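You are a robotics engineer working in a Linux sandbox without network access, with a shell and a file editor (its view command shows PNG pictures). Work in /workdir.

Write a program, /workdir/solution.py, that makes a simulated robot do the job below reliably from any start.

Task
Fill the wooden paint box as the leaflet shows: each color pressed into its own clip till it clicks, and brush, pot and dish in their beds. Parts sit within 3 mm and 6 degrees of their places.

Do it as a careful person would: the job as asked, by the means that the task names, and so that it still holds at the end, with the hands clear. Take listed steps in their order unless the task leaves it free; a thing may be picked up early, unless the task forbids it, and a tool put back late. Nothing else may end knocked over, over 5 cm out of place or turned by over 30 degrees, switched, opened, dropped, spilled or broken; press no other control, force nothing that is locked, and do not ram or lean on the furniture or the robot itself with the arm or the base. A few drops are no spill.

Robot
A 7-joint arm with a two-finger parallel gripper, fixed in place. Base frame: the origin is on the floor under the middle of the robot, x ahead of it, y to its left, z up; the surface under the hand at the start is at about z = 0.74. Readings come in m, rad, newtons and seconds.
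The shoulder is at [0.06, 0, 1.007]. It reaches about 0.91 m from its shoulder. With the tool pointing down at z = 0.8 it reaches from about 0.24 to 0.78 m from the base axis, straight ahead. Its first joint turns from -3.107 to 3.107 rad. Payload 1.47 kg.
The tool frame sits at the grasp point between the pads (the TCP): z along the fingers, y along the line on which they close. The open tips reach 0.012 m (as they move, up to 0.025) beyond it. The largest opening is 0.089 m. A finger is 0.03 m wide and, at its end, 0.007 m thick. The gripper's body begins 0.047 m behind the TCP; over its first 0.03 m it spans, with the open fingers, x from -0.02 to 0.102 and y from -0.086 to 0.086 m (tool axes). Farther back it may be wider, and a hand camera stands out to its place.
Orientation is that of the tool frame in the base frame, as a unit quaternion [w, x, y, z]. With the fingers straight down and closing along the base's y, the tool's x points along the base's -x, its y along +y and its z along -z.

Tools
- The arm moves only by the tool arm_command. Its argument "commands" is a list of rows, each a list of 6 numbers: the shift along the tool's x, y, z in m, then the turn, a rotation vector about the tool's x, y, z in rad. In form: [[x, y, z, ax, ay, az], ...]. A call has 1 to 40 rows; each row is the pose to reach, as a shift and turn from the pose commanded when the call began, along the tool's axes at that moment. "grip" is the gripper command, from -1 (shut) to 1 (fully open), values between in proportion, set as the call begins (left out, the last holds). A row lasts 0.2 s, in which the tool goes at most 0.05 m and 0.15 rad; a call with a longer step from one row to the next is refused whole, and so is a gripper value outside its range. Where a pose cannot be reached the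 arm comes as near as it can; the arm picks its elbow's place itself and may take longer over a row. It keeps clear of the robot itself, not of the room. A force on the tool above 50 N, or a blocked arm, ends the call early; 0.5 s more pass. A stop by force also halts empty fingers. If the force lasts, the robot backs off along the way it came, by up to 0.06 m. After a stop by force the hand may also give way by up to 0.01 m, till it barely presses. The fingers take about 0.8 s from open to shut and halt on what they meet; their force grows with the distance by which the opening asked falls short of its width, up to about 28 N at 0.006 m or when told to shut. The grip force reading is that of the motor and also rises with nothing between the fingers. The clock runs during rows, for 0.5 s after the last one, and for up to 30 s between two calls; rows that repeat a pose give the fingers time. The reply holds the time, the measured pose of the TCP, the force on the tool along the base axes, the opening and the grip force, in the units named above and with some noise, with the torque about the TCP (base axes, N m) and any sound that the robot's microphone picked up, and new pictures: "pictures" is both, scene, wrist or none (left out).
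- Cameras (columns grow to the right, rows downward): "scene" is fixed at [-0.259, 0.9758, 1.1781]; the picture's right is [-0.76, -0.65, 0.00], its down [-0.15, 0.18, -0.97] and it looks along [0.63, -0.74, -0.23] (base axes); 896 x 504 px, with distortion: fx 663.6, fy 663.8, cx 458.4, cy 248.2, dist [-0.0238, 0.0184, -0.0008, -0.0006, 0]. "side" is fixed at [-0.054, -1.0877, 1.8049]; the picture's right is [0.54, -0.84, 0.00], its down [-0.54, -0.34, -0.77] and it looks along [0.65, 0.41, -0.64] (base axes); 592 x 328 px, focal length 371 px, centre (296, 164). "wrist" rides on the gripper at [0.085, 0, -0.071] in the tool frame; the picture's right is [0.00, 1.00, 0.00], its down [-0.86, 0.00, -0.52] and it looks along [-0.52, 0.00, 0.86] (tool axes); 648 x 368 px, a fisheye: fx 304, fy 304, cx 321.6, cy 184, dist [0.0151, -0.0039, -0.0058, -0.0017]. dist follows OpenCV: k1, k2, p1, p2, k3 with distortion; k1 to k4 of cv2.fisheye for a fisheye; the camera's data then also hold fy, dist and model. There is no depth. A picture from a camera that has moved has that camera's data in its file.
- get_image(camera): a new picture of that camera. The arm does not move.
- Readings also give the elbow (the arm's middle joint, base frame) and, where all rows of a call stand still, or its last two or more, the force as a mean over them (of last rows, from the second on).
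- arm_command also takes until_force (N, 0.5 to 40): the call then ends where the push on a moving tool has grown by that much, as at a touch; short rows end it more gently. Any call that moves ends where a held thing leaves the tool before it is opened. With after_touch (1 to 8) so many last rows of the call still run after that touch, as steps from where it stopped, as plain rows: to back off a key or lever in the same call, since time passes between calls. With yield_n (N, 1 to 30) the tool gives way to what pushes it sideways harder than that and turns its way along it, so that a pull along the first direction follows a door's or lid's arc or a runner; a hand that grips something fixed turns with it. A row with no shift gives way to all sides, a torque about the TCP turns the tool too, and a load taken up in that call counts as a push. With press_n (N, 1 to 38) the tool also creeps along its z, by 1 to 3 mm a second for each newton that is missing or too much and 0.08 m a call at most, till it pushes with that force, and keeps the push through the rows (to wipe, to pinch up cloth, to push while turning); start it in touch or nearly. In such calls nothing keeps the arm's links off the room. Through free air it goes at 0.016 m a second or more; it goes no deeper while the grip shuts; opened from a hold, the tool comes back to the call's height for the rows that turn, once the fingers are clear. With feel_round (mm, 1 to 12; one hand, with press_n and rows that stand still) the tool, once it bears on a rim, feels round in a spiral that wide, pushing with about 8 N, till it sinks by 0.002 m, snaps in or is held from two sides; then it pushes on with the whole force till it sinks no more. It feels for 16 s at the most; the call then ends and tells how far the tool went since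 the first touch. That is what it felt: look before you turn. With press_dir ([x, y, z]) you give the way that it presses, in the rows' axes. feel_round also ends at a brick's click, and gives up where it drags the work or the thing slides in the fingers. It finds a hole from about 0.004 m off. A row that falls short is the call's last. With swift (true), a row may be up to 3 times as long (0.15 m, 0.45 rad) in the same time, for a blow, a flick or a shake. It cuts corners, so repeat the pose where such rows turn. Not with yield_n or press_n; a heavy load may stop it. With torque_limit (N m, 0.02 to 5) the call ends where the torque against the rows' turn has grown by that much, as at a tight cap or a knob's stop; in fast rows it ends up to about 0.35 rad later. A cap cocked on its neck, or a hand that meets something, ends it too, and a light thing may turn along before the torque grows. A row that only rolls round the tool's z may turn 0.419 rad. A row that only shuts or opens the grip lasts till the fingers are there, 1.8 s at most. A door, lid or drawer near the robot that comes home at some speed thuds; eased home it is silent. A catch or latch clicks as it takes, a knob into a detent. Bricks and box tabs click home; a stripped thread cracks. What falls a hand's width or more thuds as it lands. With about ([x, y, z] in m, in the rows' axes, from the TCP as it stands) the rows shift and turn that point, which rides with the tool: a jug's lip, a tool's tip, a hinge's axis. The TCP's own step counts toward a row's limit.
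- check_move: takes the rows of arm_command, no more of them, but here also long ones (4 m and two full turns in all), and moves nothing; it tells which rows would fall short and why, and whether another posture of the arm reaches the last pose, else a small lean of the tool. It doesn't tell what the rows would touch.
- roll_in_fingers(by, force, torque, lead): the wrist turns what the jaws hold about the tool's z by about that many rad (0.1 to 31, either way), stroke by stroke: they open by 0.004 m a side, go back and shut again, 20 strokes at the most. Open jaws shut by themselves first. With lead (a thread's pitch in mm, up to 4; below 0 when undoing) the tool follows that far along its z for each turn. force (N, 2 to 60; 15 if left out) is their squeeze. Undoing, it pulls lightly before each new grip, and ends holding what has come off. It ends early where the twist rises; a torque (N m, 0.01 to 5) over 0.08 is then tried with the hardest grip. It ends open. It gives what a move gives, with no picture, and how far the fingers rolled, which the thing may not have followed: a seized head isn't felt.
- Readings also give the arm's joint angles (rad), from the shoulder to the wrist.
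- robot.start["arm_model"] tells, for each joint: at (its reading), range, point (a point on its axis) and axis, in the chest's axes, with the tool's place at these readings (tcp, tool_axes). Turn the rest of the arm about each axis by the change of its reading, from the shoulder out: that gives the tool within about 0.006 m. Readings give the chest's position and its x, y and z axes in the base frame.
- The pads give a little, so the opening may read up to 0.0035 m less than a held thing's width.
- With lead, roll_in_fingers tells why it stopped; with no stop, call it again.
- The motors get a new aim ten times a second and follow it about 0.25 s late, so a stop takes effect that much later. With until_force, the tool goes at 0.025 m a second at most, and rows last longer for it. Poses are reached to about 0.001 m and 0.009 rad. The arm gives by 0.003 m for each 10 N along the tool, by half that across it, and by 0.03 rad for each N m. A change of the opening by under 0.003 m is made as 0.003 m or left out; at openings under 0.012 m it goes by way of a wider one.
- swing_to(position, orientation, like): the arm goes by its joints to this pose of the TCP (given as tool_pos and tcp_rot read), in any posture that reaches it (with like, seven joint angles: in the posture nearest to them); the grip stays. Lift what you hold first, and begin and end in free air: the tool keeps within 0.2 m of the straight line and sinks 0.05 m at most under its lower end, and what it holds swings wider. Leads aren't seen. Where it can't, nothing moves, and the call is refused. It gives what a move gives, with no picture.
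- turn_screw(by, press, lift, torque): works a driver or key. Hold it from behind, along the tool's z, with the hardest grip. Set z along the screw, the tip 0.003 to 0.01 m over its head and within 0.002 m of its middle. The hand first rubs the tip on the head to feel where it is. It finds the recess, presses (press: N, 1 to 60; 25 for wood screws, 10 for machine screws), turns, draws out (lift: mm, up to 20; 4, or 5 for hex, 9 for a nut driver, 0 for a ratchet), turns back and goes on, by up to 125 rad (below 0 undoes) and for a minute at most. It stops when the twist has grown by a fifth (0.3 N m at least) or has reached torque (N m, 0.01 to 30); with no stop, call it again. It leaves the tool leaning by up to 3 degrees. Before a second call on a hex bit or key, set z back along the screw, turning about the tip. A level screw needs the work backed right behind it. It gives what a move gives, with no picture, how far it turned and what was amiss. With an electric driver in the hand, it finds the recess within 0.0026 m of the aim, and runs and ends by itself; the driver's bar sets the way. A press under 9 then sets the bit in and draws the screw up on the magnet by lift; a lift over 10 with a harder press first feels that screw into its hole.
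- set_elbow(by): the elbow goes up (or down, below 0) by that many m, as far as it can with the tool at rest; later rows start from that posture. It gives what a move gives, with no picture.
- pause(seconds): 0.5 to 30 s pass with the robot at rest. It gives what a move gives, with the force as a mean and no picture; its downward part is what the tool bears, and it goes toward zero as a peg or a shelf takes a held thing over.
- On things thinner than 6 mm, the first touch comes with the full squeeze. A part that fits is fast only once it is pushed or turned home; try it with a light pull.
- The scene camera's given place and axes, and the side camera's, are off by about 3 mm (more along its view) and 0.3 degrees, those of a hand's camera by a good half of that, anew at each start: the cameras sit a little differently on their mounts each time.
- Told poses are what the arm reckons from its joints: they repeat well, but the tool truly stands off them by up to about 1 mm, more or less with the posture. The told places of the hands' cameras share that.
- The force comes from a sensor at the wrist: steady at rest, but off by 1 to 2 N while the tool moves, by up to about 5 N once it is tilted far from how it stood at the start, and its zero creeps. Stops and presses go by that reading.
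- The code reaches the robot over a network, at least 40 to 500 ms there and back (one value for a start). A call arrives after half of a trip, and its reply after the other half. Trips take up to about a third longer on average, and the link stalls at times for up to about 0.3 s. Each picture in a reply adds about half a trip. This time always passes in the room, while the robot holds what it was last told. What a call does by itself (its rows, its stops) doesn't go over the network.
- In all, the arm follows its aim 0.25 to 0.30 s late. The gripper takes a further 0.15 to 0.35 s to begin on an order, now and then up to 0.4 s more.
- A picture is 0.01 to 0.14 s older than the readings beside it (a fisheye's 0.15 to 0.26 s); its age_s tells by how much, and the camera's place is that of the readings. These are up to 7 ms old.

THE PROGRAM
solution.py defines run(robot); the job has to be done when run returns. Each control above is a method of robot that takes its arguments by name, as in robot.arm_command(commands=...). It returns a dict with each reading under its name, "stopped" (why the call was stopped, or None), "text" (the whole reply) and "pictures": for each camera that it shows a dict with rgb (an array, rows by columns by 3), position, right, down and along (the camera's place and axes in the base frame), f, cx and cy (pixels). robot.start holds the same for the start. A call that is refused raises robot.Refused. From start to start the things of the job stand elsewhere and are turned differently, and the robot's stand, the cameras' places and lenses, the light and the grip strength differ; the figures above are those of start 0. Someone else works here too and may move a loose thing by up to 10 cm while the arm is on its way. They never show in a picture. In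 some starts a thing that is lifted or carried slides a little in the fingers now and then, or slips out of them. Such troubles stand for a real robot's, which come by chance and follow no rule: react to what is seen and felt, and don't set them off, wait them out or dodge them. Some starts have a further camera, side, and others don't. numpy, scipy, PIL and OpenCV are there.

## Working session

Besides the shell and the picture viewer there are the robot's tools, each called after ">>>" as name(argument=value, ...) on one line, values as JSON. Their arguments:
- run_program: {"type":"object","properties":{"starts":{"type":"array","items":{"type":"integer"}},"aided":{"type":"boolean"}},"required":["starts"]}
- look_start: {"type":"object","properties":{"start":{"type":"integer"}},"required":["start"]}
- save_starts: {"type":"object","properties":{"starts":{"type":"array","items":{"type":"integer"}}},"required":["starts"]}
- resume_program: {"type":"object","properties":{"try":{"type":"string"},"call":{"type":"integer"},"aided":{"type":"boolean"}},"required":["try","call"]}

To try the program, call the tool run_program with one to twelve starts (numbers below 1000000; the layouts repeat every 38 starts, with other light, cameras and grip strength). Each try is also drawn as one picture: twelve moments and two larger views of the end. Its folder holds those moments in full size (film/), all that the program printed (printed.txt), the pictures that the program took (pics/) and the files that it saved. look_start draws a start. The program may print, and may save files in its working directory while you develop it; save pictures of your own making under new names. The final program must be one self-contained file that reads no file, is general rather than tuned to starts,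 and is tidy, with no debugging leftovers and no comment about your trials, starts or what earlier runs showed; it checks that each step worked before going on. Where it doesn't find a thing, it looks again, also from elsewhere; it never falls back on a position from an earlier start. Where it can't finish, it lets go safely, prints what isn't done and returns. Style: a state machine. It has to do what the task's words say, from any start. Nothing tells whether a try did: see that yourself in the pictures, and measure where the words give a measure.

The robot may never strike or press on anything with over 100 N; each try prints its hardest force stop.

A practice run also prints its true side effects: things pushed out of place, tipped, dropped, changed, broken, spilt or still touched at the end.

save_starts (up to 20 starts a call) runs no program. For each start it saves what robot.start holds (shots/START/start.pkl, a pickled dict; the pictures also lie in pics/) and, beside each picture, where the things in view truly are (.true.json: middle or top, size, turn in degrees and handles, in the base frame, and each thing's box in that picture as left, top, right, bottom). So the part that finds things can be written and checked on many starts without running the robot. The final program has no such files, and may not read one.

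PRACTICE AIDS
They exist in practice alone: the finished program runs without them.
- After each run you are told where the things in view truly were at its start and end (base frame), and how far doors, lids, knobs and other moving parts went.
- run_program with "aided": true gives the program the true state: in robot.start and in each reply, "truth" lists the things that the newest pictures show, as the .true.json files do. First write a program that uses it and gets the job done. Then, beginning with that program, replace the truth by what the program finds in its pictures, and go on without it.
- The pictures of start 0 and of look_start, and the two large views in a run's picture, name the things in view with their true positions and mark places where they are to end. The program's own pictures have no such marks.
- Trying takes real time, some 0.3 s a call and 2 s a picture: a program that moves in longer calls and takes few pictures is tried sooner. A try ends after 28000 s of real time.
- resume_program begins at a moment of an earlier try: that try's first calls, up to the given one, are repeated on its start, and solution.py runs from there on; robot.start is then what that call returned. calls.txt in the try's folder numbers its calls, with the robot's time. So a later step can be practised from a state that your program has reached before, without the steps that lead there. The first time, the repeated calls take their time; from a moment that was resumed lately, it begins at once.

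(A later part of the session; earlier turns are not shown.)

```bash
cd /workdir; cat src/a_head.py src/b_view.py src/c_outline.py
```

```text
"""Fill the watercolor box as its leaflet shows, using the wrist camera, touch and hearing."""
import contextlib
import functools
import itertools
from collections import Counter
from dataclasses import dataclass, field

import cv2
import numpy as np
from numpy.lib.stride_tricks import sliding_window_view
from scipy.optimize import linear_sum_assignment
from scipy.spatial.transform import Rotation

# The kit, in metres. The box frame has its origin under the middle of the box,
# x along the box toward the ring beds, y toward the leaflet and z up.
FAR_ROW = ("white", "yellow", "orange", "red", "pink", "purple")
NEAR_ROW = ("blue", "teal", "green", "brown", "grey", "black")
COLORS = FAR_ROW + NEAR_ROW
LEAFLET_ORDER = COLORS + ("brush", "dish", "pot")
PLACES = {name: (-0.096 + 0.025 * (i % 6), 0.029 if i < 6 else -0.029) for i, name in enumerate(COLORS)}
PLACES.update(brush=(-0.0315, 0.0), dish=(0.080, -0.029), pot=(0.080, 0.030))
HALF_SIZES = {"pan": np.array([0.011, 0.016, 0.008]), "brush": np.array([0.076, 0.006, 0.006]),
              "dish": np.array([0.024, 0.024, 0.010]), "pot": np.array([0.019, 0.019, 0.017])}
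PAINT_HALF = np.array([0.0097, 0.0147, 0.0075])
BRUSH_BAND = (0.0195, 0.032)
# A paint's tint: log red / green, log blue / green, and log brightness against the pan's white rim.
TINTS = {"white": (0, 0, 0.17), "yellow": (0.15, -1.6, -0.1), "orange": (0.55, -1.0, -0.2), "red": (1.4, -0.1, -0.55),
         "pink": (0.5, 0.25, 0), "purple": (0.6, 0.95, -0.4), "blue": (-0.7, 0.65, -0.4), "teal": (-1.3, 0, -0.4),
         "green": (-0.85, -0.65, -0.5), "brown": (0.45, -0.5, -0.75), "grey": (0, 0.05, -0.2), "black": (0, 0.05, -1.3)}
BOX_HALF = np.array([0.123, 0.070])
BOX_HEIGHT, BOX_WALL, BOX_FLOOR, CLIP_TOP = 0.020, 0.008, 0.012, 0.017
MAT_HALF, MAT_THICKNESS, MAT_FROM_BOX = np.array([0.38, 0.18]), 0.009, 0.075
REST_PLACES, REST_HALF = ((-0.280, 0.045), (-0.180, 0.045)), np.array([0.005, 0.020, 0.008])
LEAFLET_HALF, LEAFLET_LEAN = np.array([0.21, 0.15]), np.radians(31)
ROUGH_TABLE_HEIGHT = 0.74
FALLEN = np.radians(55)

# The robot.
SHOULDER = np.array([0.06, 0.0, 1.007])
UPPER_ARM, FOREARM, FOREARM_SKEW = 0.298, 0.351, 0.22
WRIST_BACK, WRIST_SIDE, WRIST_REACH = 0.247, 0.076, 0.640
CAMERA_PLACE, CAMERA_AXIS = np.array([0.085, 0.0, -0.071]), np.array([-0.52, 0.0, 0.854])
FULL_OPENING = 0.089
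DOWN_STIFFNESS, SIDE_STIFFNESS = 2400, 6700
TOUCH_FORCE = 5.0
MAX_TWIST = np.radians(155)
UP = np.array([0.0, 0.0, 1.0])


# ---------------------------------------------------------------- poses

def unit(vector):
    return vector / (np.linalg.norm(vector, axis=-1, keepdims=True) + 1e-12)


def wrap(angle):
    return (angle + np.pi) % (2 * np.pi) - np.pi


def turn(rotvec):
    return Rotation.from_rotvec(np.array(rotvec, float)).as_matrix()


def rotvec_of(axes):
    return Rotation.from_matrix(np.array(axes)).as_rotvec()


def make_pose(position=(0, 0, 0), axes=np.eye(3)):
    """A 4 x 4 pose, or a stack of them."""
    position, axes = np.asarray(position, float), np.asarray(axes, float)
    pose = np.zeros(np.broadcast_shapes(position.shape[:-1], axes.shape[:-2]) + (4, 4))
    pose[..., :3, :3], pose[..., :3, 3], pose[..., 3, 3] = axes, position, 1
    return pose


def apply(pose, points):
    return points @ np.swapaxes(pose[..., :3, :3], -1, -2) + pose[..., None, :3, 3]


def shifted(pose, shift):
    return make_pose(pose[..., :3, 3] + shift, pose[..., :3, :3])


def turned_about(pose, point, rotvec):
    spin = turn(rotvec)
    return make_pose(point + spin @ (pose[:3, 3] - point), spin @ pose[:3, :3])


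def level(heading):
    return np.array([np.cos(heading), np.sin(heading), 0.0])


def heading_of(vector):
    return np.arctan2(vector[1], vector[0])


def azimuth(point):
    return heading_of(point - SHOULDER)


def angle_between(a, b):
    return np.arccos(np.clip(np.sum(unit(a) * unit(b), axis=-1), -1, 1))


def swing(start, end):
    """The shortest turn, as a rotation vector, from one direction to another."""
    return unit(np.cross(start, end)) * angle_between(start, end)


def pointing_down(heading):
    """Tool axes with the fingers down and the camera standing out toward this heading."""
    return np.column_stack([level(heading), level(heading - np.pi / 2), -UP])


def lean_and_twist(tool):
    """The tool's lean from straight down, and the camera's heading off the outward direction."""
    lean = swing(-UP, tool[:3, 2])
    return lean, wrap(heading_of(turn(-lean) @ tool[:3, 0]) - azimuth(tool[:3, 3]))


def twist_allowed(tool):
    return abs(lean_and_twist(tool)[1]) < MAX_TWIST


def tip_reach(opening):
    """How far the finger tips stand out beyond the TCP; their linkage swings as they close."""
    return np.sqrt(0.055 ** 2 - (opening / 2 - 0.009) ** 2) - 0.0295


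def block_points(low, high, spacing):
    """Points on the surface of an upright block."""
    ticks = [np.linspace(a, b, max(2, int(np.ceil(abs(b - a) / spacing)) + 1)) for a, b in zip(low, high)]
    grid = np.array(list(itertools.product(*ticks)))
    return grid[(np.isclose(grid, low) | np.isclose(grid, high)).any(axis=1)]


def finger_blocks(opening):
    """Tip, shank and linkage of both fingers, as (low, high) corners in the tool frame."""
    pad, tip = opening / 2, tip_reach(opening)
    parts = [((-0.015, pad, tip - 0.008), (0.015, pad + 0.007, tip)),
             ((-0.015, pad, tip - 0.040), (0.015, pad + 0.0115, tip - 0.008)),
             ((-0.017, pad - 0.003, tip - 0.058), (0.017, pad + 0.024, tip - 0.040)),
             ((-0.020, pad - 0.003, tip - 0.090), (0.020, pad + 0.042, tip - 0.055))]
    return [(np.array(low) * (1, side, 1), np.array(high) * (1, side, 1)) for side in (1, -1) for low, high in parts]


@functools.lru_cache(64)
def fingertip_points(opening):
    blocks = finger_blocks(opening)
    return np.vstack([block_points(*blocks[i], 0.0075) for i in (0, 1, 4, 5)])


@functools.lru_cache(64)
def hand_points(opening):
    """Points on the linkage, palm, camera and wrist."""
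    blocks = finger_blocks(opening)
    return np.vstack([block_points(*blocks[i], 0.025) for i in (2, 3, 6, 7)]
                     + [block_points((0.04, -0.025, -0.11), (0.102, 0.025, -0.047), 0.025),
                        block_points((-0.04, -0.055, -0.16), (0.04, 0.055, -0.07), 0.045),
                        block_points((-0.05, -0.05, -0.30), (0.05, 0.05, -0.16), 0.05)])


def wrist_centre(tools):
    along = tools[..., :3, 2]
    bend = tools[..., :3, 3] - WRIST_BACK * along
    inward = SHOULDER - bend
    return bend + WRIST_SIDE * unit(inward - np.sum(inward * along, -1, keepdims=True) * along)


def reachable(tools, least_bend=0.3):
    """Which tool poses the arm reaches with its elbow up and its wrist bent inward, well short of straight."""
    wrist, along = wrist_centre(tools) - SHOULDER, tools[..., :3, 2]
    stretch = np.linalg.norm(wrist, axis=-1)
    outward = unit((tools[..., :3, 3] - SHOULDER) * (1, 1, 0))
    droop = np.arccos(np.clip((stretch ** 2 + FOREARM ** 2 - UPPER_ARM ** 2) / (2 * stretch * FOREARM), -1, 1))
    forearm_lean = np.arccos(-wrist[..., 2] / stretch) - droop - FOREARM_SKEW
    bend = forearm_lean - np.arctan2(np.sum(along * outward, -1), -along[..., 2])
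    return (stretch < WRIST_REACH) & (np.sum(wrist * outward, -1) > 0.12) & (bend > least_bend)


def line_between(start, goal, step=0.045, spin=0.13):
    """Tool poses from start to goal that never twist the wrist through its stop."""
    (lean_a, twist_a), (lean_b, twist_b) = lean_and_twist(start), lean_and_twist(goal)
    a, b = start[:3, 3], goal[:3, 3]
    nearest = min(np.hypot(*(a - SHOULDER)[:2]), np.hypot(*(b - SHOULDER)[:2]), 0.3)
    heading_a = azimuth(a) + twist_a
    heading_b = azimuth(b) + twist_b

    def at(share):
        offset = a + share * (b - a) - SHOULDER
        offset[:2] *= max(1.0, nearest / np.hypot(*offset[:2]))
        lean = turn(lean_a + share * (lean_b - lean_a))
        return make_pose(SHOULDER + offset, lean @ pointing_down(heading_a + share * (heading_b - heading_a)))

    angle = np.hypot(heading_b - heading_a, np.linalg.norm(lean_b - lean_a))
    length = np.linalg.norm(np.diff([at(s)[:3, 3] for s in np.linspace(0, 1, 9)], axis=0), axis=1).max() * 8
    count = int(max(1, np.ceil(length / step), np.ceil(angle * 1.1 / spin)))
    return [at(k / count) for k in range(1, count + 1)]


class Setback(Exception):
    """A step did not work; the state machine decides how to go on."""


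# ---------------------------------------------------------------- the wrist camera

WHITE, BLUE, PURPLE = np.eye(3)
ANY_CONTRAST = np.zeros(3)


@dataclass
class Camera:
    """What has been learned about the wrist camera: how it sits on its mount, and its color cast."""
    mount: np.ndarray = field(default_factory=lambda: np.eye(4))
    gains: np.ndarray = field(default_factory=lambda: np.ones(3, np.float32))


class View:
    """A wrist picture with its fisheye model, the tool's pose and a mask of what the fingers leave free."""

    def __init__(self, picture, tool, opening, camera):
        self.tool, self.camera = tool, camera
        self.focal = np.array([picture["f"], picture.get("fy", picture["f"])])
        self.centre = np.array([picture["cx"], picture["cy"]])
        self.bend = np.r_[picture["dist"][::-1], 1]
        told_axes = Rotation.from_matrix(np.column_stack([picture[k] for k in ("right", "down", "along")]))
        self.told = make_pose(picture["position"], told_axes.as_matrix())
        self.image = cv2.GaussianBlur(picture["rgb"].astype(np.float32), (0, 0), 0.7)
        self.free = self.free_pixels(opening)

    @property
    def pose(self):
        return self.told @ self.camera.mount

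    @property
    def position(self):
        return self.pose[:3, 3]

    def project(self, points):
        pose = self.pose
        local = (points - pose[:3, 3]) @ pose[:3, :3]
        radius = np.hypot(local[..., 0], local[..., 1]) + 1e-12
        angle = np.arctan2(radius, local[..., 2])
        bent = angle * np.polyval(self.bend, np.minimum(angle, 1.3) ** 2)
        return self.centre + self.focal * local[..., :2] * (bent / radius)[..., None]

    def free_pixels(self, opening):
        rows, columns = np.indices(self.image.shape[:2])
        free = (np.hypot(columns - self.centre[0], rows - self.centre[1]) < 1.02 * self.focal[0]).astype(np.uint8)
        free[:2] = free[-2:] = free[:, :2] = free[:, -2:] = 0
        for low, high in finger_blocks(opening):
            outline = self.project(apply(self.tool, block_points(low, high, 0.02)))
            cv2.fillConvexPoly(free, cv2.convexHull(outline.round().astype(np.int32)), 0)
        return cv2.erode(free, np.ones((3, 3), np.uint8))

    def sees(self, pixels):
        return read_at(self.free, pixels, cv2.INTER_NEAREST) > 0

    def colors(self, pixels):
        return read_at(self.image, pixels) * self.camera.gains

    def trace(self, pose, outline):
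        """The samples of an outline that face the camera, their pixels, and their normals, as long as they look."""
        eye = (self.position - pose[:3, 3]) @ pose[:3, :3] - outline[:, 0]
        own, beyond = np.sum(outline[:, 2:4] * eye[:, None], axis=-1).T
        better_lit = (outline[:, 4] @ WHITE > 0) & ((outline[:, 2] - outline[:, 3]) @ pose[2, :3] > 0.45)
        crease = ~outline[:, 4].any(axis=1) & (own > beyond) & (np.sum(outline[:, 2] * outline[:, 3], axis=1) < 0.5)
        samples = outline[(own > 0) & ((beyond <= 0) | better_lit | crease)]
        pixels = self.project(apply(pose, samples[:, 0]))
        steps = self.project(apply(pose, samples[:, 0] + samples[:, 1])) - pixels
        return samples, pixels, steps[:, ::-1] * (1, -1)

    def steps_across(self, pixels, normals, cues, width=1.2):
        """How much each cue rises across these pixels, and how bright it is there."""
        ahead, behind = (self.colors(pixels + side * width * unit(normals)) for side in (1, -1))
        rise = np.sum((cues_of(ahead) - cues_of(behind)) * cues, axis=-1)
        if not cues.any():
            rise = np.abs(ahead - behind).mean(axis=-1)
        return rise, (ahead + behind) @ np.full(3, 1 / 6) + 20


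def cues_of(colors):
    """How white, how blue and how purple these colors are."""
    red, green, blue = np.moveaxis(colors, -1, 0)
    least, most = np.minimum(np.minimum(red, green), blue), np.maximum(np.maximum(red, green), blue)
    return np.stack([least - 0.5 * (most - least), blue - red, blue - green], axis=-1)


def read_at(image, pixels, method=cv2.INTER_LINEAR):
    """The image's values at any array of (column, row) places; zero outside it."""
    flat = pixels.reshape(-1, 2)
    padded = np.zeros((len(flat) // 256 + 1, 256, 2), np.float32)
    padded.reshape(-1, 2)[:len(flat)] = flat
    values = cv2.remap(image, padded, None, method).reshape((-1,) + image.shape[2:])
    return values[:len(flat)].reshape(pixels.shape[:-1] + image.shape[2:])


# ---------------------------------------------------------------- outlines, and fitting them to pictures
# An outline is an array of samples: point, step along the edge, normal of the edge's own face, normal of the
# face beyond it, and the cue that is stronger on the own face. A sample shows where only its own face is seen.

def edge(start, end, own, beyond, cue, spacing=0.004):
    count = max(1, round(np.linalg.norm(end - start) / spacing))
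    points = start + (np.arange(count)[:, None] + 0.5) / count * (end - start)
    return np.stack(np.broadcast_arrays(points, (end - start) / count, own, beyond, cue), axis=1)


def rectangle(half, height):
    return np.array([[x * half[0], y * half[1], height] for x, y in ((1, 1), (-1, 1), (-1, -1), (1, -1))])


def circle(radius, height, count=32):
    return np.array([radius * level(2 * np.pi * (k + 0.5) / count) for k in range(count)]) + height * UP


def sides(corners):
    """Start, end and outward normal of each side of a level polygon."""
    ends = np.roll(corners, -1, axis=0)
    return list(zip(corners, ends, unit(np.cross(ends - corners, UP))))


def patch(corners, cue, spacing=0.004):
    """The border of a region on a top face."""
    return np.vstack([edge(a, b, UP, -UP, cue, spacing) for a, b, _ in sides(corners)])


def prism(corners, depth, cue):
    """The silhouette of a solid that reaches down from this top face."""
    walls, down, edges = sides(corners), -depth * UP, []
    for (_, _, before), (a, b, wall) in zip(walls[-1:] + walls, walls):
        for start, end, left, right in ((a, b, UP, wall), (a + down, b + down, wall, -UP), (a + down, a, before, wall)):
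            edges += [edge(start, end, left, right, cue), edge(end, start, right, left, cue)]
    return np.vstack(edges)


def rim(radius, height, width):
    return np.vstack([patch(circle(radius, height), WHITE), patch(circle(radius - width, height), -WHITE)])


def cup(kind):
    radius, _, height = HALF_SIZES[kind]
    return np.vstack([prism(circle(radius, height), 2 * height, ANY_CONTRAST), patch(circle(radius - 0.003, height), ANY_CONTRAST)])


def brush_outline():
    length, radius = HALF_SIZES["brush"][0], 0.0062
    body = prism(circle(radius, length, 16), 2 * length, WHITE)
    body[body[:, 0, 2] < BRUSH_BAND[1], 4] = -WHITE
    body[body[:, 0, 2] < BRUSH_BAND[0], 4] = BLUE
    band = [edge(a, b, wall, -wall, cue) for place, cue in zip(BRUSH_BAND, (-BLUE, WHITE))
            for a, b, wall in sides(circle(radius, place, 16))]
    outline = np.vstack([body] + band)
    outline[:, :4] = outline[:, :4] @ turn((0, np.pi / 2, 0)).T
    return outline


def box_outline():
    inner, rounded_top = BOX_HALF - BOX_WALL, BOX_HEIGHT - 0.0013
    return np.vstack([edge(a, b, UP, out, -WHITE) for a, b, out in sides(rectangle(BOX_HALF, rounded_top))]
                     + [edge(b, a, UP, -out, -WHITE) for a, b, out in sides(rectangle(inner, rounded_top))]
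                     + [edge(b, a, -out, out, -WHITE) for a, b, out in sides(rectangle(inner, BOX_FLOOR))])


PAINTS = {"pan": patch(rectangle(PAINT_HALF, PAINT_HALF[2]), -WHITE),
          "white": patch(rectangle(PAINT_HALF - 0.0004, PAINT_HALF[2]), WHITE)}
OUTLINES = {"blank": prism(rectangle(HALF_SIZES["pan"], 0.008), 0.016, WHITE), "brush": brush_outline(),
            "dish": rim(0.024, 0.010, 0.003), "pot": rim(0.019, 0.0165, 0.0026),
            "box": box_outline(), "mat": patch(rectangle(MAT_HALF, 0), PURPLE, 0.015)}
SHAPES = {"pan": prism(rectangle(HALF_SIZES["pan"], 0.008), 0.016, ANY_CONTRAST), "dish": cup("dish"), "pot": cup("pot")}
WHOLE_SHAPE = 0.78
OUTLINES.update({look: np.vstack([OUTLINES["blank"], paint]) for look, paint in PAINTS.items()})


def support(views, pose, outline, shifts=np.zeros((1, 3)), slack=0.6):
    """For each shift of the pose: the length of outline that the pictures confirm, and the length in view (pixels)."""
    confirmed, shown = np.zeros((2, len(shifts)))
    for view in views:
        samples, pixels, normals = view.trace(pose, outline)
        pixels = pixels + (view.project(pose[:3, 3] + shifts) - view.project(pose[:3, 3]))[:, None]
        tried = pixels + np.array([-slack, slack])[:, None, None, None] * unit(normals)
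        rise, brightness = view.steps_across(tried, normals, samples[:, 4], 1.2)
        lengths = view.sees(pixels) * np.linalg.norm(normals, axis=1)
        confirmed += np.sum(lengths * np.tanh(np.maximum(rise / brightness, 0).max(axis=0) / 0.12), axis=1)
        shown += lengths.sum(axis=1)
    return confirmed, shown


def merit(confirmed, shown):
    return confirmed - 0.45 * shown


def edge_offsets(view, samples, pixels, normals, reach):
    """How far along its normal the picture's edge lies from each sample, and how much that is to be trusted."""
    ticks = np.arange(-reach - 0.5, reach + 0.6, 0.5)
    across = unit(normals)
    lines = pixels + ticks[:, None, None] * across
    strips = lines + np.array([-0.3, 0, 0.3])[:, None, None, None] * normals[:, ::-1] * (1, -1)
    rise, brightness = (value.mean(axis=0) for value in view.steps_across(strips, normals, samples[:, 4], 0.75))
    peaks = (rise[1:-1] >= rise[:-2]) & (rise[1:-1] > rise[2:])
    best = 1 + np.argmax(peaks * rise[1:-1] / (1 + (ticks[1:-1, None] / reach) ** 2), axis=0)
    each = np.arange(len(pixels))
    before, top, after = (rise[best + k, each] for k in (-1, 0, 1))
    offsets = ticks[best] + 0.25 * np.clip((after - before) / np.maximum(2 * top - before - after, 1e-6), -1, 1)
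    trust = np.tanh(np.maximum(top, 0) / brightness[best, each] / 0.08) ** 2 * peaks[best - 1, each]
    return offsets, trust * view.sees(lines[best, each]) * view.sees(pixels)


def adjust(place, spreads, views, outline, reaches):
    """Finds the values, each within about its spread of zero, for which place(values, view) fits the pictures."""
    spreads = np.asarray(spreads, float)
    values, nudges = np.zeros(len(spreads)), np.eye(len(spreads)) * 0.01
    for reach in reaches:
        found = []
        for view in views:
            samples, pixels, normals = view.trace(place(values * spreads, view), outline)
            poses = np.array([place((values + nudge) * spreads, view) for nudge in nudges])
            slopes = np.sum((view.project(apply(poses, samples[:, 0])) - pixels) * unit(normals), axis=-1).T / 0.01
            found.append((slopes, *edge_offsets(view, samples, pixels, normals, reach)))
        slopes, offsets, trust = (np.concatenate(part) for part in zip(*found))
        step = np.zeros(len(spreads))
        for tolerance in np.geomspace(reach, 0.25 * reach, 6):
            weighted = slopes.T * trust / (1 + ((offsets - slopes @ step) / tolerance) ** 2)
            step = np.linalg.solve(weighted @ slopes + np.eye(len(spreads)), weighted @ offsets - values)
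        values += step
    return values * spreads


def nudged(pose, values):
    return make_pose(pose[:3, 3] + values[:3], turn(values[3:6]) @ pose[:3, :3])


FREE = (0.01, 0.01, 0.005, 0.2, 0.2, 0.3)
LEANING = (0.01, 0.01, 0, 0.05, 0.05, 0.3)
LEVEL = (0.01, 0.01, 0.002, 0, 0, 0.3)
FLAT = (0.01, 0.01, 0, 0, 0, 0.3)


def refine(views, pose, outline, spreads, reaches=(4, 3, 2, 2)):
    return nudged(pose, adjust(lambda values, view: nudged(pose, values), spreads, views, outline, reaches))


def quality(views, pose, outline):
    """The share of an outline that the pictures confirm."""
    confirmed, shown = support(views, pose, outline)
    return confirmed[0] / (shown[0] + 30)
```

```bash
cd /workdir; cat src/d_world.py src/d2_sight.py
```

```text
# ---------------------------------------------------------------- the table and what stands on it

def kind_of(name):
    return name if name in HALF_SIZES else "pan"


def height_of(kind, axes):
    """How far the middle of a thing lies over its lowest point."""
    half, upward = HALF_SIZES[kind], np.abs(axes[..., 2, :])
    if kind == "brush":
        return half[0] * upward[..., 0] + half[1]
    if kind == "pan":
        return upward @ half
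    return half[0] * np.hypot(upward[..., 0], upward[..., 1]) + half[2] * upward[..., 2]


def body_points(kind):
    half = HALF_SIZES[kind]
    if kind in ("dish", "pot"):
        return np.vstack([circle(half[0], side * half[2], 12) for side in (1, -1)])
    return block_points(-half, half, 0.012)


def block_distance(points, pose, half):
    """Signed distance of points from a block."""
    beyond = np.abs((points - pose[:3, 3]) @ pose[:3, :3]) - half
    return np.linalg.norm(np.maximum(beyond, 0), axis=-1) + np.minimum(beyond.max(axis=-1), 0)


def within(points, pose, half):
    return (np.abs(((points - pose[:3, 3]) @ pose[:3, :3])[..., :2]) < half[:2]).all(axis=-1)


@dataclass(eq=False)
class Thing:
    """A loose part. Its look names the outline that fits it; a pan has a tint once its paint has been seen."""
    look: str
    pose: np.ndarray
    tint: np.ndarray = None

    @property
    def kind(self):
        return kind_of(self.look)

    @property
    def position(self):
        return self.pose[:3, 3]

    @property
    def tilt(self):
        return angle_between(self.pose[:3, 2], UP)


@dataclass
class World:
    box: np.ndarray
    mat: np.ndarray
    loose: list = field(default_factory=list)
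    seated: list = field(default_factory=list)
    doubts: list = field(default_factory=list)

    @property
    def mat_height(self):
        return self.mat[2, 3]

    def on_mat(self, points, margin=0.0):
        return within(points, self.mat, MAT_HALF - margin)

    def in_box(self, points, margin=0.0):
        return within(points, self.box, BOX_HALF - margin)

    def by_leaflet(self, points):
        return within(points, self.mat @ make_pose((0, MAT_HALF[1] + 0.192, 0)), np.array([LEAFLET_HALF[0] + 0.01, 0.2]))

    def ground(self, points):
        return self.mat_height + np.where(self.in_box(points), BOX_FLOOR, np.where(self.on_mat(points), 0, -MAT_THICKNESS))

    def levels_near(self, point, size):
        """The heights on which a thing of this size may rest near the point."""
        around = point + circle(size, 0, 12)
        heights = set(self.ground(around).round(5))
        if self.in_box(point, -0.01):
            heights |= {self.mat_height + CLIP_TOP, self.mat_height + BOX_FLOOR + 2 * HALF_SIZES["pan"][2]}
        if any(block_distance(point, *rest) < size for rest in self.rests()):
            heights.add(self.mat_height + REST_HALF[2])
        return sorted(heights)

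    def leans_near(self, point, size):
        """How a thing may lean near the point, off the mat's edge or on the box, as (turn, heights of its foot)."""
        if self.in_box(point, -size):
            return [(0.45 * level(k * np.pi / 4), self.levels_near(point, size)) for k in range(8)]
        offset = (point - self.mat[:3, 3]) @ self.mat[:3, :3]
        return [(angle * np.cross(UP, np.sign(offset[axis]) * self.mat[:3, axis]), [self.mat_height - MAT_THICKNESS])
                for axis in (0, 1) if -0.006 < abs(offset[axis]) - MAT_HALF[axis] < size for angle in (0.35, 0.52)]

    def place_of(self, name):
        return self.box @ make_pose((*PLACES[name], BOX_FLOOR + HALF_SIZES[kind_of(name)][2]))

    def named(self, name):
        """The loose thing that goes by this name, or None. Pans share out the colors that are still missing."""
        things = [thing for thing in self.loose if thing.kind == kind_of(name)]
        if name not in COLORS:
            return things[-1] if things else None
        missing = [color for color in COLORS if color not in self.seated]
        costs = np.full((len(missing), len(things) + len(missing)), 0.7)
        for (row, color), (column, thing) in itertools.product(enumerate(missing), enumerate(things)):
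            costs[row, column] = 0.6 if thing.tint is None else tint_gap(thing.tint, color)
        column = linear_sum_assignment(costs)[1][missing.index(name)]
        return things[column] if column < len(things) else None

    def rests(self):
        return [(self.mat @ make_pose((*place, 0)), REST_HALF) for place in REST_PLACES]

    def kit(self, without=None):
        """The seated and the loose things, as (pose, half size) blocks."""
        return ([(self.place_of(name), HALF_SIZES[kind_of(name)]) for name in self.seated]
                + [(thing.pose, HALF_SIZES[thing.kind]) for thing in self.loose if thing is not without])

    def parts(self, without=None):
        return self.rests() + self.kit(without)

    def explains(self, point, margin):
        """Whether something known stands at this point of the table."""
        column = point + np.arange(-0.02, 0.02, 0.004)[:, None] * UP
        return any(block_distance(column, *part).min() < margin for part in self.parts())

    def furniture(self):
        """The box, the leaflet on its easel and the room beside the table."""
        foot = make_pose((0, MAT_HALF[1] - 0.004, -MAT_THICKNESS), turn((-LEAFLET_LEAN, 0, 0)))
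        blocks = [(self.mat @ foot @ make_pose((0, 0.1, LEAFLET_HALF[1])), np.insert(LEAFLET_HALF, 1, 0.1) + 0.004),
                  (self.mat @ make_pose((MAT_HALF[0] + 0.43, 0, 0)), np.array([0.2, 2, 0.25])),
                  (self.box, np.r_[BOX_HALF, CLIP_TOP])]
        for axis, side in itertools.product((0, 1), (1, -1)):
            middle, half = np.zeros(3), np.r_[BOX_HALF, BOX_HEIGHT]
            middle[axis], half[axis] = side * (BOX_HALF[axis] - BOX_WALL / 2), BOX_WALL / 2
            blocks.append((self.box @ make_pose(middle), half))
        return blocks

    def obstacles(self, without=None):
        table = (self.mat @ make_pose((0, 0, -MAT_THICKNESS - 0.1)), np.array([2, 2, 0.1]))
        mat = (self.mat @ make_pose((0, 0, -0.1)), np.r_[MAT_HALF, 0.1])
        return [table, mat] + self.furniture() + self.parts(without)

    def room(self, tools, opening, load=None):
        """How near the hand, with the points of a load in it, comes to anything at these tool poses."""
        groups = [hand_points(opening), fingertip_points(opening)] + ([] if load is None else [load])
        return min(clearance(tools, points, self.obstacles()).min() for points in groups)

    def route(self, start, goal, opening, load=None):
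        """Tool poses from start to goal, by way of higher and nearer ones where the direct line is blocked."""
        def via(tool, rise, pull):
            return shifted(tool, rise * UP - pull * level(azimuth(tool[:3, 3])) * (np.hypot(*tool[:2, 3]) > 0.55))

        detours = [(0, 0), (0.03, 0), (0.03, 0.05), (0.07, 0), (0.06, 0.1), (0.12, 0.1), (0.12, 0.2)]
        ways = []
        for rise, pull in detours:
            stops = [start, via(start, rise, pull), via(goal, rise, pull), goal] if rise else [start, goal]
            pairs = list(zip(stops, stops[1:]))
            fine = np.array([pose for a, b in pairs for pose in line_between(a, b, 0.015)])
            room, in_reach = self.room(fine, opening, load), reachable(fine, 0.15).mean()
            ways.append(((room > 0.003, in_reach, min(room, 0.012)), pairs))
            if in_reach == 1 and room > 0.012:
                break
        (clear, _, _), pairs = max(ways, key=lambda way: way[0])
        if not clear:
            raise Setback("no clear way there")
        return [pose for a, b in pairs for pose in line_between(a, b)]

    def viewpoint(self, target, heading, distance=0.1635, leans=(0, 10, 20, 30, 40, -10)):
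        """A tool pose whose camera looks at the target from about this side, leaning outward only as far as it must."""
        for aside, lean, farther in itertools.product((0, 0.45, -0.45, 0.9, -0.9), np.radians(leans), (0, 0.025)):
            axes = pointing_down(heading + aside)
            tool = make_pose(target - axes @ (CAMERA_PLACE + (distance + farther) * CAMERA_AXIS), axes)
            tool = turned_about(tool, target, lean * level(azimuth(target) - np.pi / 2))
            if twist_allowed(tool) and reachable(tool) and self.room([tool], FULL_OPENING) > 0.014:
                return tool
        return None


def tint_gap(tint, color):
    """How unlike a paint color this tint is; strong tints vary more."""
    wanted = np.array(TINTS[color])
    return np.linalg.norm(tint - wanted) / (1 + 0.5 * np.linalg.norm(wanted))


def clearance(tools, points, blocks):
    """For each tool pose, the least distance of these tool-frame points from the blocks, up to 5 cm."""
    cloud = apply(np.asarray(tools), points)
    middles = cloud.mean(axis=-2)
    size = np.linalg.norm(points - points.mean(axis=0), axis=1).max()
    least = np.full(cloud.shape[:-2], 0.05)
    for pose, half in blocks:
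        near = block_distance(middles, pose, half) < size + 0.05
        if near.any():
            least[near] = np.minimum(least[near], block_distance(cloud[near], pose, half).min(axis=-1))
    return least


# ---------------------------------------------------------------- finding the box and the mat

def overhead_grid(frame, half, step):
    """A level grid of points round a frame's origin, with rows along its x axis."""
    xs, ys = (np.arange(-round(size / step), round(size / step) + 1) * step for size in half)
    return apply(frame, np.stack(np.broadcast_arrays(*np.meshgrid(xs, ys), 0.0), axis=-1))


def match_rectangle(views, height, cue, half, border, step=0.004):
    """The level rectangle inside which a cue stands out most against its border, with its y axis pointing away."""
    grid = overhead_grid(make_pose((0.55, 0, height)), (0.5, 0.85), step)
    pixels = [view.project(grid) for view in views]
    seen = np.array([view.sees(place) for view, place in zip(views, pixels)])
    colors = np.array([view.colors(place) for view, place in zip(views, pixels)])
    strength = np.sum(seen * (cues_of(colors) @ cue), axis=0) / np.maximum(seen.sum(axis=0), 1)
    strength = np.where(seen.any(axis=0), strength, strength[seen.any(axis=0)].mean())
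    best = (-np.inf, None)
    for heading in np.radians(np.arange(-180, 0, 3)):
        local = np.abs(overhead_grid(make_pose(axes=turn(-heading * UP)), [np.hypot(*half) + 2 * border] * 2, step))
        beyond = (local[..., :2] - half).max(axis=-1)
        inside, outside = beyond < 0, (beyond >= 0) & (beyond < border)
        response = cv2.filter2D(strength, -1, inside / inside.sum() - outside / outside.sum())
        if response.max() > best[0]:
            best = (response.max(), make_pose(grid.reshape(-1, 3)[response.argmax()], turn(heading * UP)))
    return best[1]


def find_box(view, mat_height):
    """The box's pose from one picture, or None."""
    box = match_rectangle([view], mat_height + CLIP_TOP, WHITE, BOX_HALF - BOX_WALL, BOX_WALL)
    box = refine([view], shifted(box, -CLIP_TOP * UP), OUTLINES["box"], FLAT, (8, 5, 3, 2))
    return box if quality([view], box, OUTLINES["box"]) > 0.45 else None


def line_up(view, box):
    """Corrects the box's heading and its place across its length, from a picture that looks along it."""
    def place(values, _):
        return box @ make_pose((0, values[0], 0), turn(values[1] * UP))

    long_sides = OUTLINES["box"][np.abs(OUTLINES["box"][:, 1, 1]) < 1e-9]
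    box = place(adjust(place, (0.002, 0.02), [view], long_sides, (4, 3, 2)), view)
    return box if quality([view], box, long_sides) > 0.6 else None


def find_mat(views, mat_height):
    mat = match_rectangle(views, mat_height, PURPLE, MAT_HALF, 0.03)
    return refine(views, mat, OUTLINES["mat"], FLAT, (10, 6, 3))


def balance(view, box):
    """Sets the camera's gains so that the floor of the box looks white."""
    pixels = view.project(overhead_grid(shifted(box, BOX_FLOOR * UP), BOX_HALF - 0.015, 0.004))
    white = np.median(view.colors(pixels)[view.sees(pixels)], axis=0)
    view.camera.gains = view.camera.gains * white.mean() / white


def calibrate(views, box):
    """Corrects the camera's mount so that all views agree on a box whose height is known. Returns the box."""
    def place(values, view):
        return view.pose @ np.linalg.inv(nudged(np.eye(4), values[6:])) @ np.linalg.inv(view.pose) @ nudged(box, values)

    values = adjust(place, FLAT + (0.002,) * 3 + (0.004,) * 3, views, OUTLINES["box"], (10, 6, 3, 2, 2))
    views[0].camera.mount = views[0].camera.mount @ nudged(np.eye(4), values[6:])
    return nudged(box, values)
```

```bash
cd /workdir; cat src/d3_things.py src/d3b_tumbled.py
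```

```text
# ---------------------------------------------------------------- finding the loose things

def chroma(colors):
    logs = np.log(colors + 12)
    return logs[..., (0, 2)] - logs[..., 1:2]


def oddness(views, world, grid):
    """For each point of a level grid, how unlike the mat and the table it looks in the views that show it best."""
    total, weights = np.zeros((2,) + grid.shape[:2])
    surfaces = ((world.on_mat(grid, 0.01) & ~world.in_box(grid, -0.01), world.on_mat(grid, -0.025)),
                (~world.on_mat(grid, -0.01) & ~world.by_leaflet(grid), ~world.on_mat(grid, 0.015)))
    for view in views:
        pixels = view.project(grid)
        steepness = unit(view.position - grid)[..., 2]
        seen = view.sees(pixels) & (steepness > 0.6)
        tints = chroma(cv2.GaussianBlur(view.colors(pixels), (0, 0), 1.0))
        unlike = np.full(grid.shape[:2], 8.0)
        for core, extent in surfaces:
            plain = tints[seen & core]
            if len(plain) > 300:
                usual = np.median(plain, axis=0)
                distances = np.linalg.norm(plain - usual, axis=1)
                scatter = np.cov(plain[distances < np.percentile(distances, 85)].T) + np.eye(2) * 0.015 ** 2
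                scaled = (tints[extent] - usual) @ np.linalg.cholesky(np.linalg.inv(scatter))
                unlike[extent] = np.minimum(unlike[extent], np.linalg.norm(scaled, axis=-1))
        total += seen * steepness ** 10 * unlike
        weights += seen * steepness ** 10
    return total / (weights + 1e-9)


def spots(views, world, half):
    """Places round the box where something lies."""
    grid = overhead_grid(world.mat @ make_pose((0, -0.1, 0.011)), half, 0.002)
    return blobs(grid, (oddness(views, world, grid) > 4.5) & ~world.in_box(grid, -0.004) & ~world.by_leaflet(grid))


def changes(before, after, world):
    """Places in the box that look different in two pictures, each given with the box's pose at its time."""
    local = overhead_grid(make_pose(BOX_HEIGHT * UP), BOX_HALF, 0.002)
    logs, seen = [], True
    for view, box in (before, after):
        pixels = view.project(apply(box, local))
        logs.append(np.log(view.colors(pixels) + 12))
        seen = seen & view.sees(pixels)
    difference = logs[1] - logs[0]
    difference = np.abs(difference - np.median(difference[seen], axis=0)).max(axis=-1)
    return blobs(apply(world.box, local), seen & (difference > 0.1))


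def blobs(grid, odd):
    """The middles of the patches in a mask over a grid, the plainest first."""
    crowd, found = cv2.GaussianBlur(odd.astype(np.float32), (0, 0), 4), []
    while crowd.max() > 0.4 and len(found) < 45:
        row, column = np.unravel_index(crowd.argmax(), crowd.shape)
        found.append(grid[row, column])
        cv2.circle(crowd, (int(column), int(row)), 11, 0, -1)
    return found


def resting_ways(world, look, near):
    """The ways in which a pan, the dish or the pot may lie near a place, as (axes, heights of what it lies on)."""
    def spun(axes, span):
        return [turn(np.radians(heading) * UP) @ axes for heading in range(0, span, 12)]

    size = HALF_SIZES[kind_of(look)].max() + 0.006
    on_side, on_end = turn((0, np.pi / 2, 0)), turn((np.pi / 2, 0, 0))
    if look in ("dish", "pot"):
        upright, fallen = [np.eye(3)], spun(on_side, 360)
    else:
        span = 180 if look == "blank" else 360
        upright, fallen = spun(np.eye(3), 180), spun(on_side, span) + spun(on_end, span)
    levels = world.levels_near(near, size / 2)
    ways = [(axes, levels) for axes in upright + fallen]
    for lean, levels in world.leans_near(near, size):
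        ways += [(turn(lean) @ axes, levels) for axes in upright]
    return ways


def search(views, look, near, radius, ways):
    """The thing near a place, lying in about one of these ways, whose outline fits the pictures best."""
    outline, kind = OUTLINES[look], kind_of(look)
    offsets = overhead_grid(np.eye(4), (radius, radius), 0.0018).reshape(-1, 3)
    offsets = offsets[np.linalg.norm(offsets, axis=1) < radius + 0.001]
    guesses = []
    for axes, levels in ways:
        pose = make_pose(near + height_of(kind, axes) * UP, axes)
        shifts = np.vstack([offsets + (height - near[2]) * UP for height in levels])
        merits = merit(*support(views, pose, outline[::2], shifts, 1.3))
        guesses.append((merits.max(), shifted(pose, shifts[merits.argmax()])))
    guesses.sort(key=lambda guess: -guess[0])
    return best_of(views, [fitted(views, look, pose) for _, pose in guesses[:5]])


def fitted(views, look, pose, reaches=(4, 3, 2, 2)):
    """Refines a guess. One picture alone says too little about height and lean to change them much."""
    spreads = FREE if len(views) > 1 else FLAT if np.abs(pose[2, :3]).max() > 0.999 else LEANING
    return Thing(look, refine(views, pose, OUTLINES[look], spreads, reaches))


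def best_of(views, things):
    return max(things, key=lambda thing: merit(*support(views, thing.pose, OUTLINES[thing.look]))[0])


def read_tint(views, pan):
    """The tint of a pan's paint, or None where no picture shows the paint."""
    middle, normal = apply(pan.pose, PAINT_HALF[None] * UP)[0], pan.pose[:3, 2]
    tints = []
    for view in views:
        paint = view.project(overhead_grid(shifted(pan.pose, middle - pan.position), (0.005, 0.009), 0.002))
        border = view.project(apply(pan.pose, patch(rectangle(PAINT_HALF + 0.0006, 0.008), WHITE)[:, 0]))
        if (normal @ unit(view.position - middle) > 0.25 and view.sees(paint).all()
                and quality([view], pan.pose, PAINTS[pan.look]) > 0.35):
            color = np.median(view.colors(paint).reshape(-1, 3), axis=0)
            white = np.percentile(view.colors(border).mean(axis=-1), 70)
            tints.append([*chroma(color), np.log((color.mean() + 12) / (white + 12)) + 0.3 * (1 - normal[2])])
    return np.mean(tints, axis=0) if tints else None


def paint_evidence(views, pan):
    """How strongly the pictures speak for paint on a pan's top face; zero for a colored one where none shows it.

    White paint differs from a pan's bottom only by the dark groove round it.
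    """
    if pan.look == "pan":
        return merit(*support(views, pan.pose, PAINTS["pan"], slack=0.8))[0]
    rings = apply(pan.pose, PAINTS["white"][:, 0] * np.array([[[0.6, 0.6, 1.04]], [[1, 1, 1.04]]]))
    depths = [-np.diff(np.log(view.colors(view.project(rings)) + 12).mean(axis=(1, 2)))[0] for view in views
              if pan.pose[:3, 2] @ unit(view.position - pan.position) > 0.35 and view.sees(view.project(rings)).all()]
    return 1000 * (np.mean(depths or [0]) - 0.07)


def paint_side(views, pan):
    """Decides which of its two broad faces a pan has its paint on."""
    flipped = pan.pose @ make_pose(axes=turn((0, np.pi, 0)))
    pan = max((Thing(look, pose) for look in PAINTS for pose in (pan.pose, flipped)), key=lambda way: paint_evidence(views, way))
    pan.tint = read_tint(views, pan)
    return pan


def search_pan(views, world, near, radius):
    """Looks for a pan by its paint, else as a plain block whose paint is white or turned away."""
    pan = search(views, "pan", near, radius, resting_ways(world, "pan", near))
    if quality(views, pan.pose, PAINTS["pan"]) < 0.75:
        block = search(views, "blank", near, radius, resting_ways(world, "blank", near)).pose
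        ways = itertools.product(PAINTS, (block, block @ make_pose(axes=turn((0, np.pi, 0)))))
        return paint_side(views, best_of(views, [pan] + [fitted(views, look, pose, (2, 2)) for look, pose in ways]))
    pan.tint = read_tint(views, pan)
    return pan


def search_brush(views, world, near, radius, heading):
    levels = world.levels_near(near, HALF_SIZES["brush"][0])
    ways = [(turn((heading + aside) * UP) @ turn((0, dip, 0)), levels)
            for aside in np.radians(np.arange(-4, 5, 2)) for dip in (0, -0.05, 0.05, -0.1, 0.1)]
    brush = search(views, "brush", near, radius, ways)
    along = brush.pose[:3, 0]
    across = unit(np.cross(UP, along))
    brush.pose[:3, :3] = np.column_stack([along, across, np.cross(along, across)])
    return brush


def settled(views, world, thing, outline):
    """Where a thing lies flat on the ground, fits it again with that knowledge."""
    ups = thing.pose[:3, :3].T * np.sign(thing.pose[2, :3, None])
    up = ups[np.argmax(ups[:, 2])]
    pose = turned_about(thing.pose, thing.position, swing(up, UP))
    height = world.ground(thing.position) + height_of(thing.kind, pose[:3, :3])
    if angle_between(up, UP) < (0.025 if thing.kind == "brush" else 0.14) and abs(height - pose[2, 3]) < 0.004:
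        thing.pose = refine(views, pose, outline, LEVEL, (2, 2))
        thing.pose[2, 3] = height
    return thing


def confirmed(views, world, thing):
    """The thing, if every picture bears it out; else None."""
    outline = OUTLINES[thing.look]
    shares = [quality([view], thing.pose, outline) for view in views]
    return settled(views, world, thing, outline) if min(shares) > 0.4 and np.mean(shares) > 0.6 else None


def recognise(views, world, place):
    """The pan, dish or pot that these pictures show near a place, or None."""
    options = [search_pan(views, world, place, 0.01)]
    if options[0].look == "white" or quality(views, options[0].pose, PAINTS["pan"]) < 0.75:
        options += [search(views, kind, place, 0.02, resting_ways(world, kind, place)) for kind in ("dish", "pot")]
    thing = confirmed(views, world, best_of(views, options))
    if thing is None or overlaps(world, thing.kind, [thing.pose])[0]:
        return None
    amid_edges = world.in_box(thing.position, -0.02)
    return None if amid_edges and quality(views, thing.pose, SHAPES[thing.kind]) < WHOLE_SHAPE else thing


def views_of(views, point, size=0.02):
    """The two views that show a place best."""
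    showing = [view for view in views if view.sees(view.project(point + circle(size, 0, 8))).all()]
    return sorted(showing, key=lambda view: np.linalg.norm(view.position - point))[:2]


def find_brush(views, world):
    """Finds the brush by its blue handle."""
    handle_half = np.array([(HALF_SIZES["brush"][0] + BRUSH_BAND[0]) / 2, 0.006])
    handle = match_rectangle(views, world.mat_height + 0.008, BLUE, handle_half, 0.01, 0.002)
    headings = heading_of(handle[:3, 0]) + np.array([0, np.pi])
    offset = HALF_SIZES["brush"][0] - handle_half[0]
    for view in views_of(views, handle[:3, 3], 0.03):
        ways = [search_brush([view], world, handle[:3, 3] + offset * level(heading), 0.012, heading) for heading in headings]
        brush = confirmed([view], world, best_of([view], ways))
        if brush:
            return brush
    return None


def discover(views, world, places):
    """Adds the plainly colored pans at these places to the world; other unexplained places become doubts."""
    for place in places:
        if world.explains(place, 0.008) or any(np.linalg.norm(place - doubt) < 0.03 for doubt in world.doubts):
            continue
        for view in views_of(views, place):
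            pan = search([view], "pan", place, 0.01, resting_ways(world, "pan", place))
            pan.tint = read_tint([view], pan)
            if (pan.tint is not None and quality([view], pan.pose, PAINTS["pan"]) > 0.65 and pan.tilt < FALLEN
                    and confirmed([view], world, pan) and not world.explains(pan.position, 0.002)):
                world.loose.append(pan)
                break
        else:
            world.doubts.append(place)
    world.doubts = [doubt for doubt in world.doubts if not world.explains(doubt, 0.008)]


def finger_play(view, opening):
    """How far both fingers stand aside from the tool's middle, from the outer edges of their dark tips."""
    ticks, depths = np.arange(-0.0045, 0.0045, 0.0001), tip_reach(opening) - np.arange(0.005, 0.013, 0.001)
    edges = []
    for side in (1, -1):
        points = np.stack(np.broadcast_arrays(0.015, side * (opening / 2 + 0.007) + ticks, depths[:, None]), axis=-1)
        profile = np.sqrt(view.colors(view.project(apply(view.tool, points))).mean(axis=-1)).mean(axis=0)
        rise = side * (profile[8:] - profile[:-8])
        first = np.flatnonzero(rise >= min(0.6 * rise.max(), rise.max()))[0 if side > 0 else -1]
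        near = np.abs(np.arange(len(rise)) - first) < 10
        edges.append(np.average(ticks[4:-4], weights=np.maximum(near * (rise - 0.7 * rise[near].max()), 1e-9)))
    return np.mean(edges)


def seen_in_hand(view, thing, held, opening):
    """A thing's pose in the hand as the picture shows it, or None where it has slid too far.

    Of a pan only the paint's near edge shows well in the shadow of the hand; the fingers tell the rest.
    """
    outline, spreads, limit = OUTLINES[thing.look], (0.003, 0.002), 0.005
    if thing.kind == "pan":
        held = shifted(held, (0, finger_play(view, opening) - held[1, 3], 0))
        near_edge = apply(held, PAINTS["pan"][:, 0])[:, 0] > held[0, 3] + 0.009
        outline, spreads, limit = PAINTS["pan"][near_edge], (0.003, 0), 0.003
    slide = adjust(lambda values, _: view.tool @ shifted(held, (*values, 0)), spreads, [view], outline, (7, 4, 2, 2))
    held = shifted(held, (*slide, 0))
    shown = thing.look == "white" or quality([view], view.tool @ held, outline) > 0.3
    return held if shown and abs(slide[0]) < limit else None


def sits_right(views, world, name):
    """Whether the pictures show the named thing in its place, well within 3 mm and 6 degrees."""
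    place = world.place_of(name)
    look = "pan" if name in COLORS[1:] else name
    outline = PAINTS.get(look, OUTLINES[look])
    pose = refine(views, place, outline, FLAT, (2, 2) if name == "white" else (7, 4, 2, 2))
    askew = 0 if name in ("dish", "pot") else angle_between(pose[:3, 0], place[:3, 0])
    return quality(views, pose, outline) > 0.25 and np.linalg.norm((pose - place)[:3, 3]) < 0.0026 and askew < 0.09


# ---------------------------------------------------------------- finding a thing that has tumbled into any pose

def edge_maps(view):
    """At half size, how clearly an edge passes each pixel, for each of eight directions across it."""
    logs = np.log(view.image + 20)
    right, down = (cv2.Sobel(logs, -1, *order, scale=1 / 8) for order in ((1, 0), (0, 1)))
    slopes = np.array([np.abs(right * np.cos(angle) + down * np.sin(angle)).mean(axis=-1) for angle in np.arange(8) * np.pi / 8])
    clear = np.tanh(np.maximum(slopes - np.roll(slopes, 4, axis=0), 0) / 0.025)
    maps = [cv2.GaussianBlur(cv2.dilate(layer, np.ones((3, 3))), (0, 0), 1.0) for layer in clear]
    return ((np.array(maps) - 0.5) * view.free)[:, ::2, ::2].astype(np.float32)


def all_attitudes(kind, count=180):
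    """Axes for every way in which a thing can be turned, but for those that look alike."""
    heights, arounds = np.linspace(-1, 1, count), np.arange(count) * np.pi * (3 - np.sqrt(5))
    ups = np.array([np.sqrt(1 - height ** 2) * level(around) + height * UP for height, around in zip(heights, arounds)])
    if kind != "pan":
        return [turn(swing(UP, up)) for up in ups[1:]] + [turn((np.pi, 0, 0))]
    ups = np.vstack([ups[(ups[:, 1] > 0) & (ups[:, 2] > 0)], np.eye(3)])
    return [turn(heading * UP) @ turn(swing(up, UP)) for up in ups for heading in np.radians(np.arange(0, 360, 15))]


def overlaps(world, kind, poses):
    """Whether a thing at these poses would stand inside one that is already known."""
    core = np.vstack([0.7 * body_points(kind), np.zeros(3)])
    return clearance(poses, core, world.kit()) < 0


def tumbled_guesses(views, world, kind, near, radius=0.024, span=32):
    """The best place near a point for each attitude of a thing, as (score, pose), the best first."""
    windows = [sliding_window_view(np.pad(edge_maps(view), ((0, 0), (span, span), (span, span))), (2 * span + 1,) * 2, (1, 2))
               for view in views]
    levels = world.levels_near(near, radius)
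    feet = np.arange(levels[0], levels[-1] + 0.002, 0.0027)
    foot = near * (1, 1, 0) + feet.mean() * UP
    shifts = np.vstack([overhead_grid(make_pose((height - foot[2]) * UP), (radius, radius), 0.0015).reshape(-1, 3) for height in feet])
    middle = foot + HALF_SIZES[kind].mean() * UP
    cells = [np.clip(np.round((view.project(middle + shifts) - view.project(middle)) / 2).astype(int) + span, 0, 2 * span)
             for view in views]
    guesses = []
    for axes in all_attitudes(kind):
        pose, scores = make_pose(foot + height_of(kind, axes) * UP, axes), np.zeros(len(shifts))
        for view, window, cell in zip(views, windows, cells):
            _, pixels, normals = view.trace(pose, SHAPES[kind])
            columns, rows = np.clip(np.round(pixels / 2).astype(int), 0, np.array(window.shape[2:0:-1]) - 1).T
            directions = np.round(np.arctan2(normals[:, 1], normals[:, 0]) * 8 / np.pi).astype(int) % 8
            scores += np.tensordot(np.linalg.norm(normals, axis=1), window[directions, rows, columns], 1)[cell[:, 1], cell[:, 0]]
        guesses.append((scores.max(), shifted(pose, shifts[scores.argmax()])))
    return sorted(guesses, key=lambda guess: -guess[0])


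def search_tumbled(views, world, kind, near):
    """A thing of this kind in any pose near a point, found by its edges alone; or None."""
    shape = SHAPES[kind]
    guesses = np.array([pose for _, pose in tumbled_guesses(views, world, kind, near)])
    poses = [refine(views, pose, shape, FREE) for pose in guesses[~overlaps(world, kind, guesses)][:25]]
    poses = [pose for pose in poses if not overlaps(world, kind, [pose])[0]]
    pose = max(poses, key=lambda pose: merit(*support(views, pose, shape))[0], default=None)
    if pose is None or quality(views, pose, shape) < WHOLE_SHAPE:
        return None
    thing = settled(views, world, Thing(kind, pose), shape)
    return paint_side(views, thing) if kind == "pan" else thing
```

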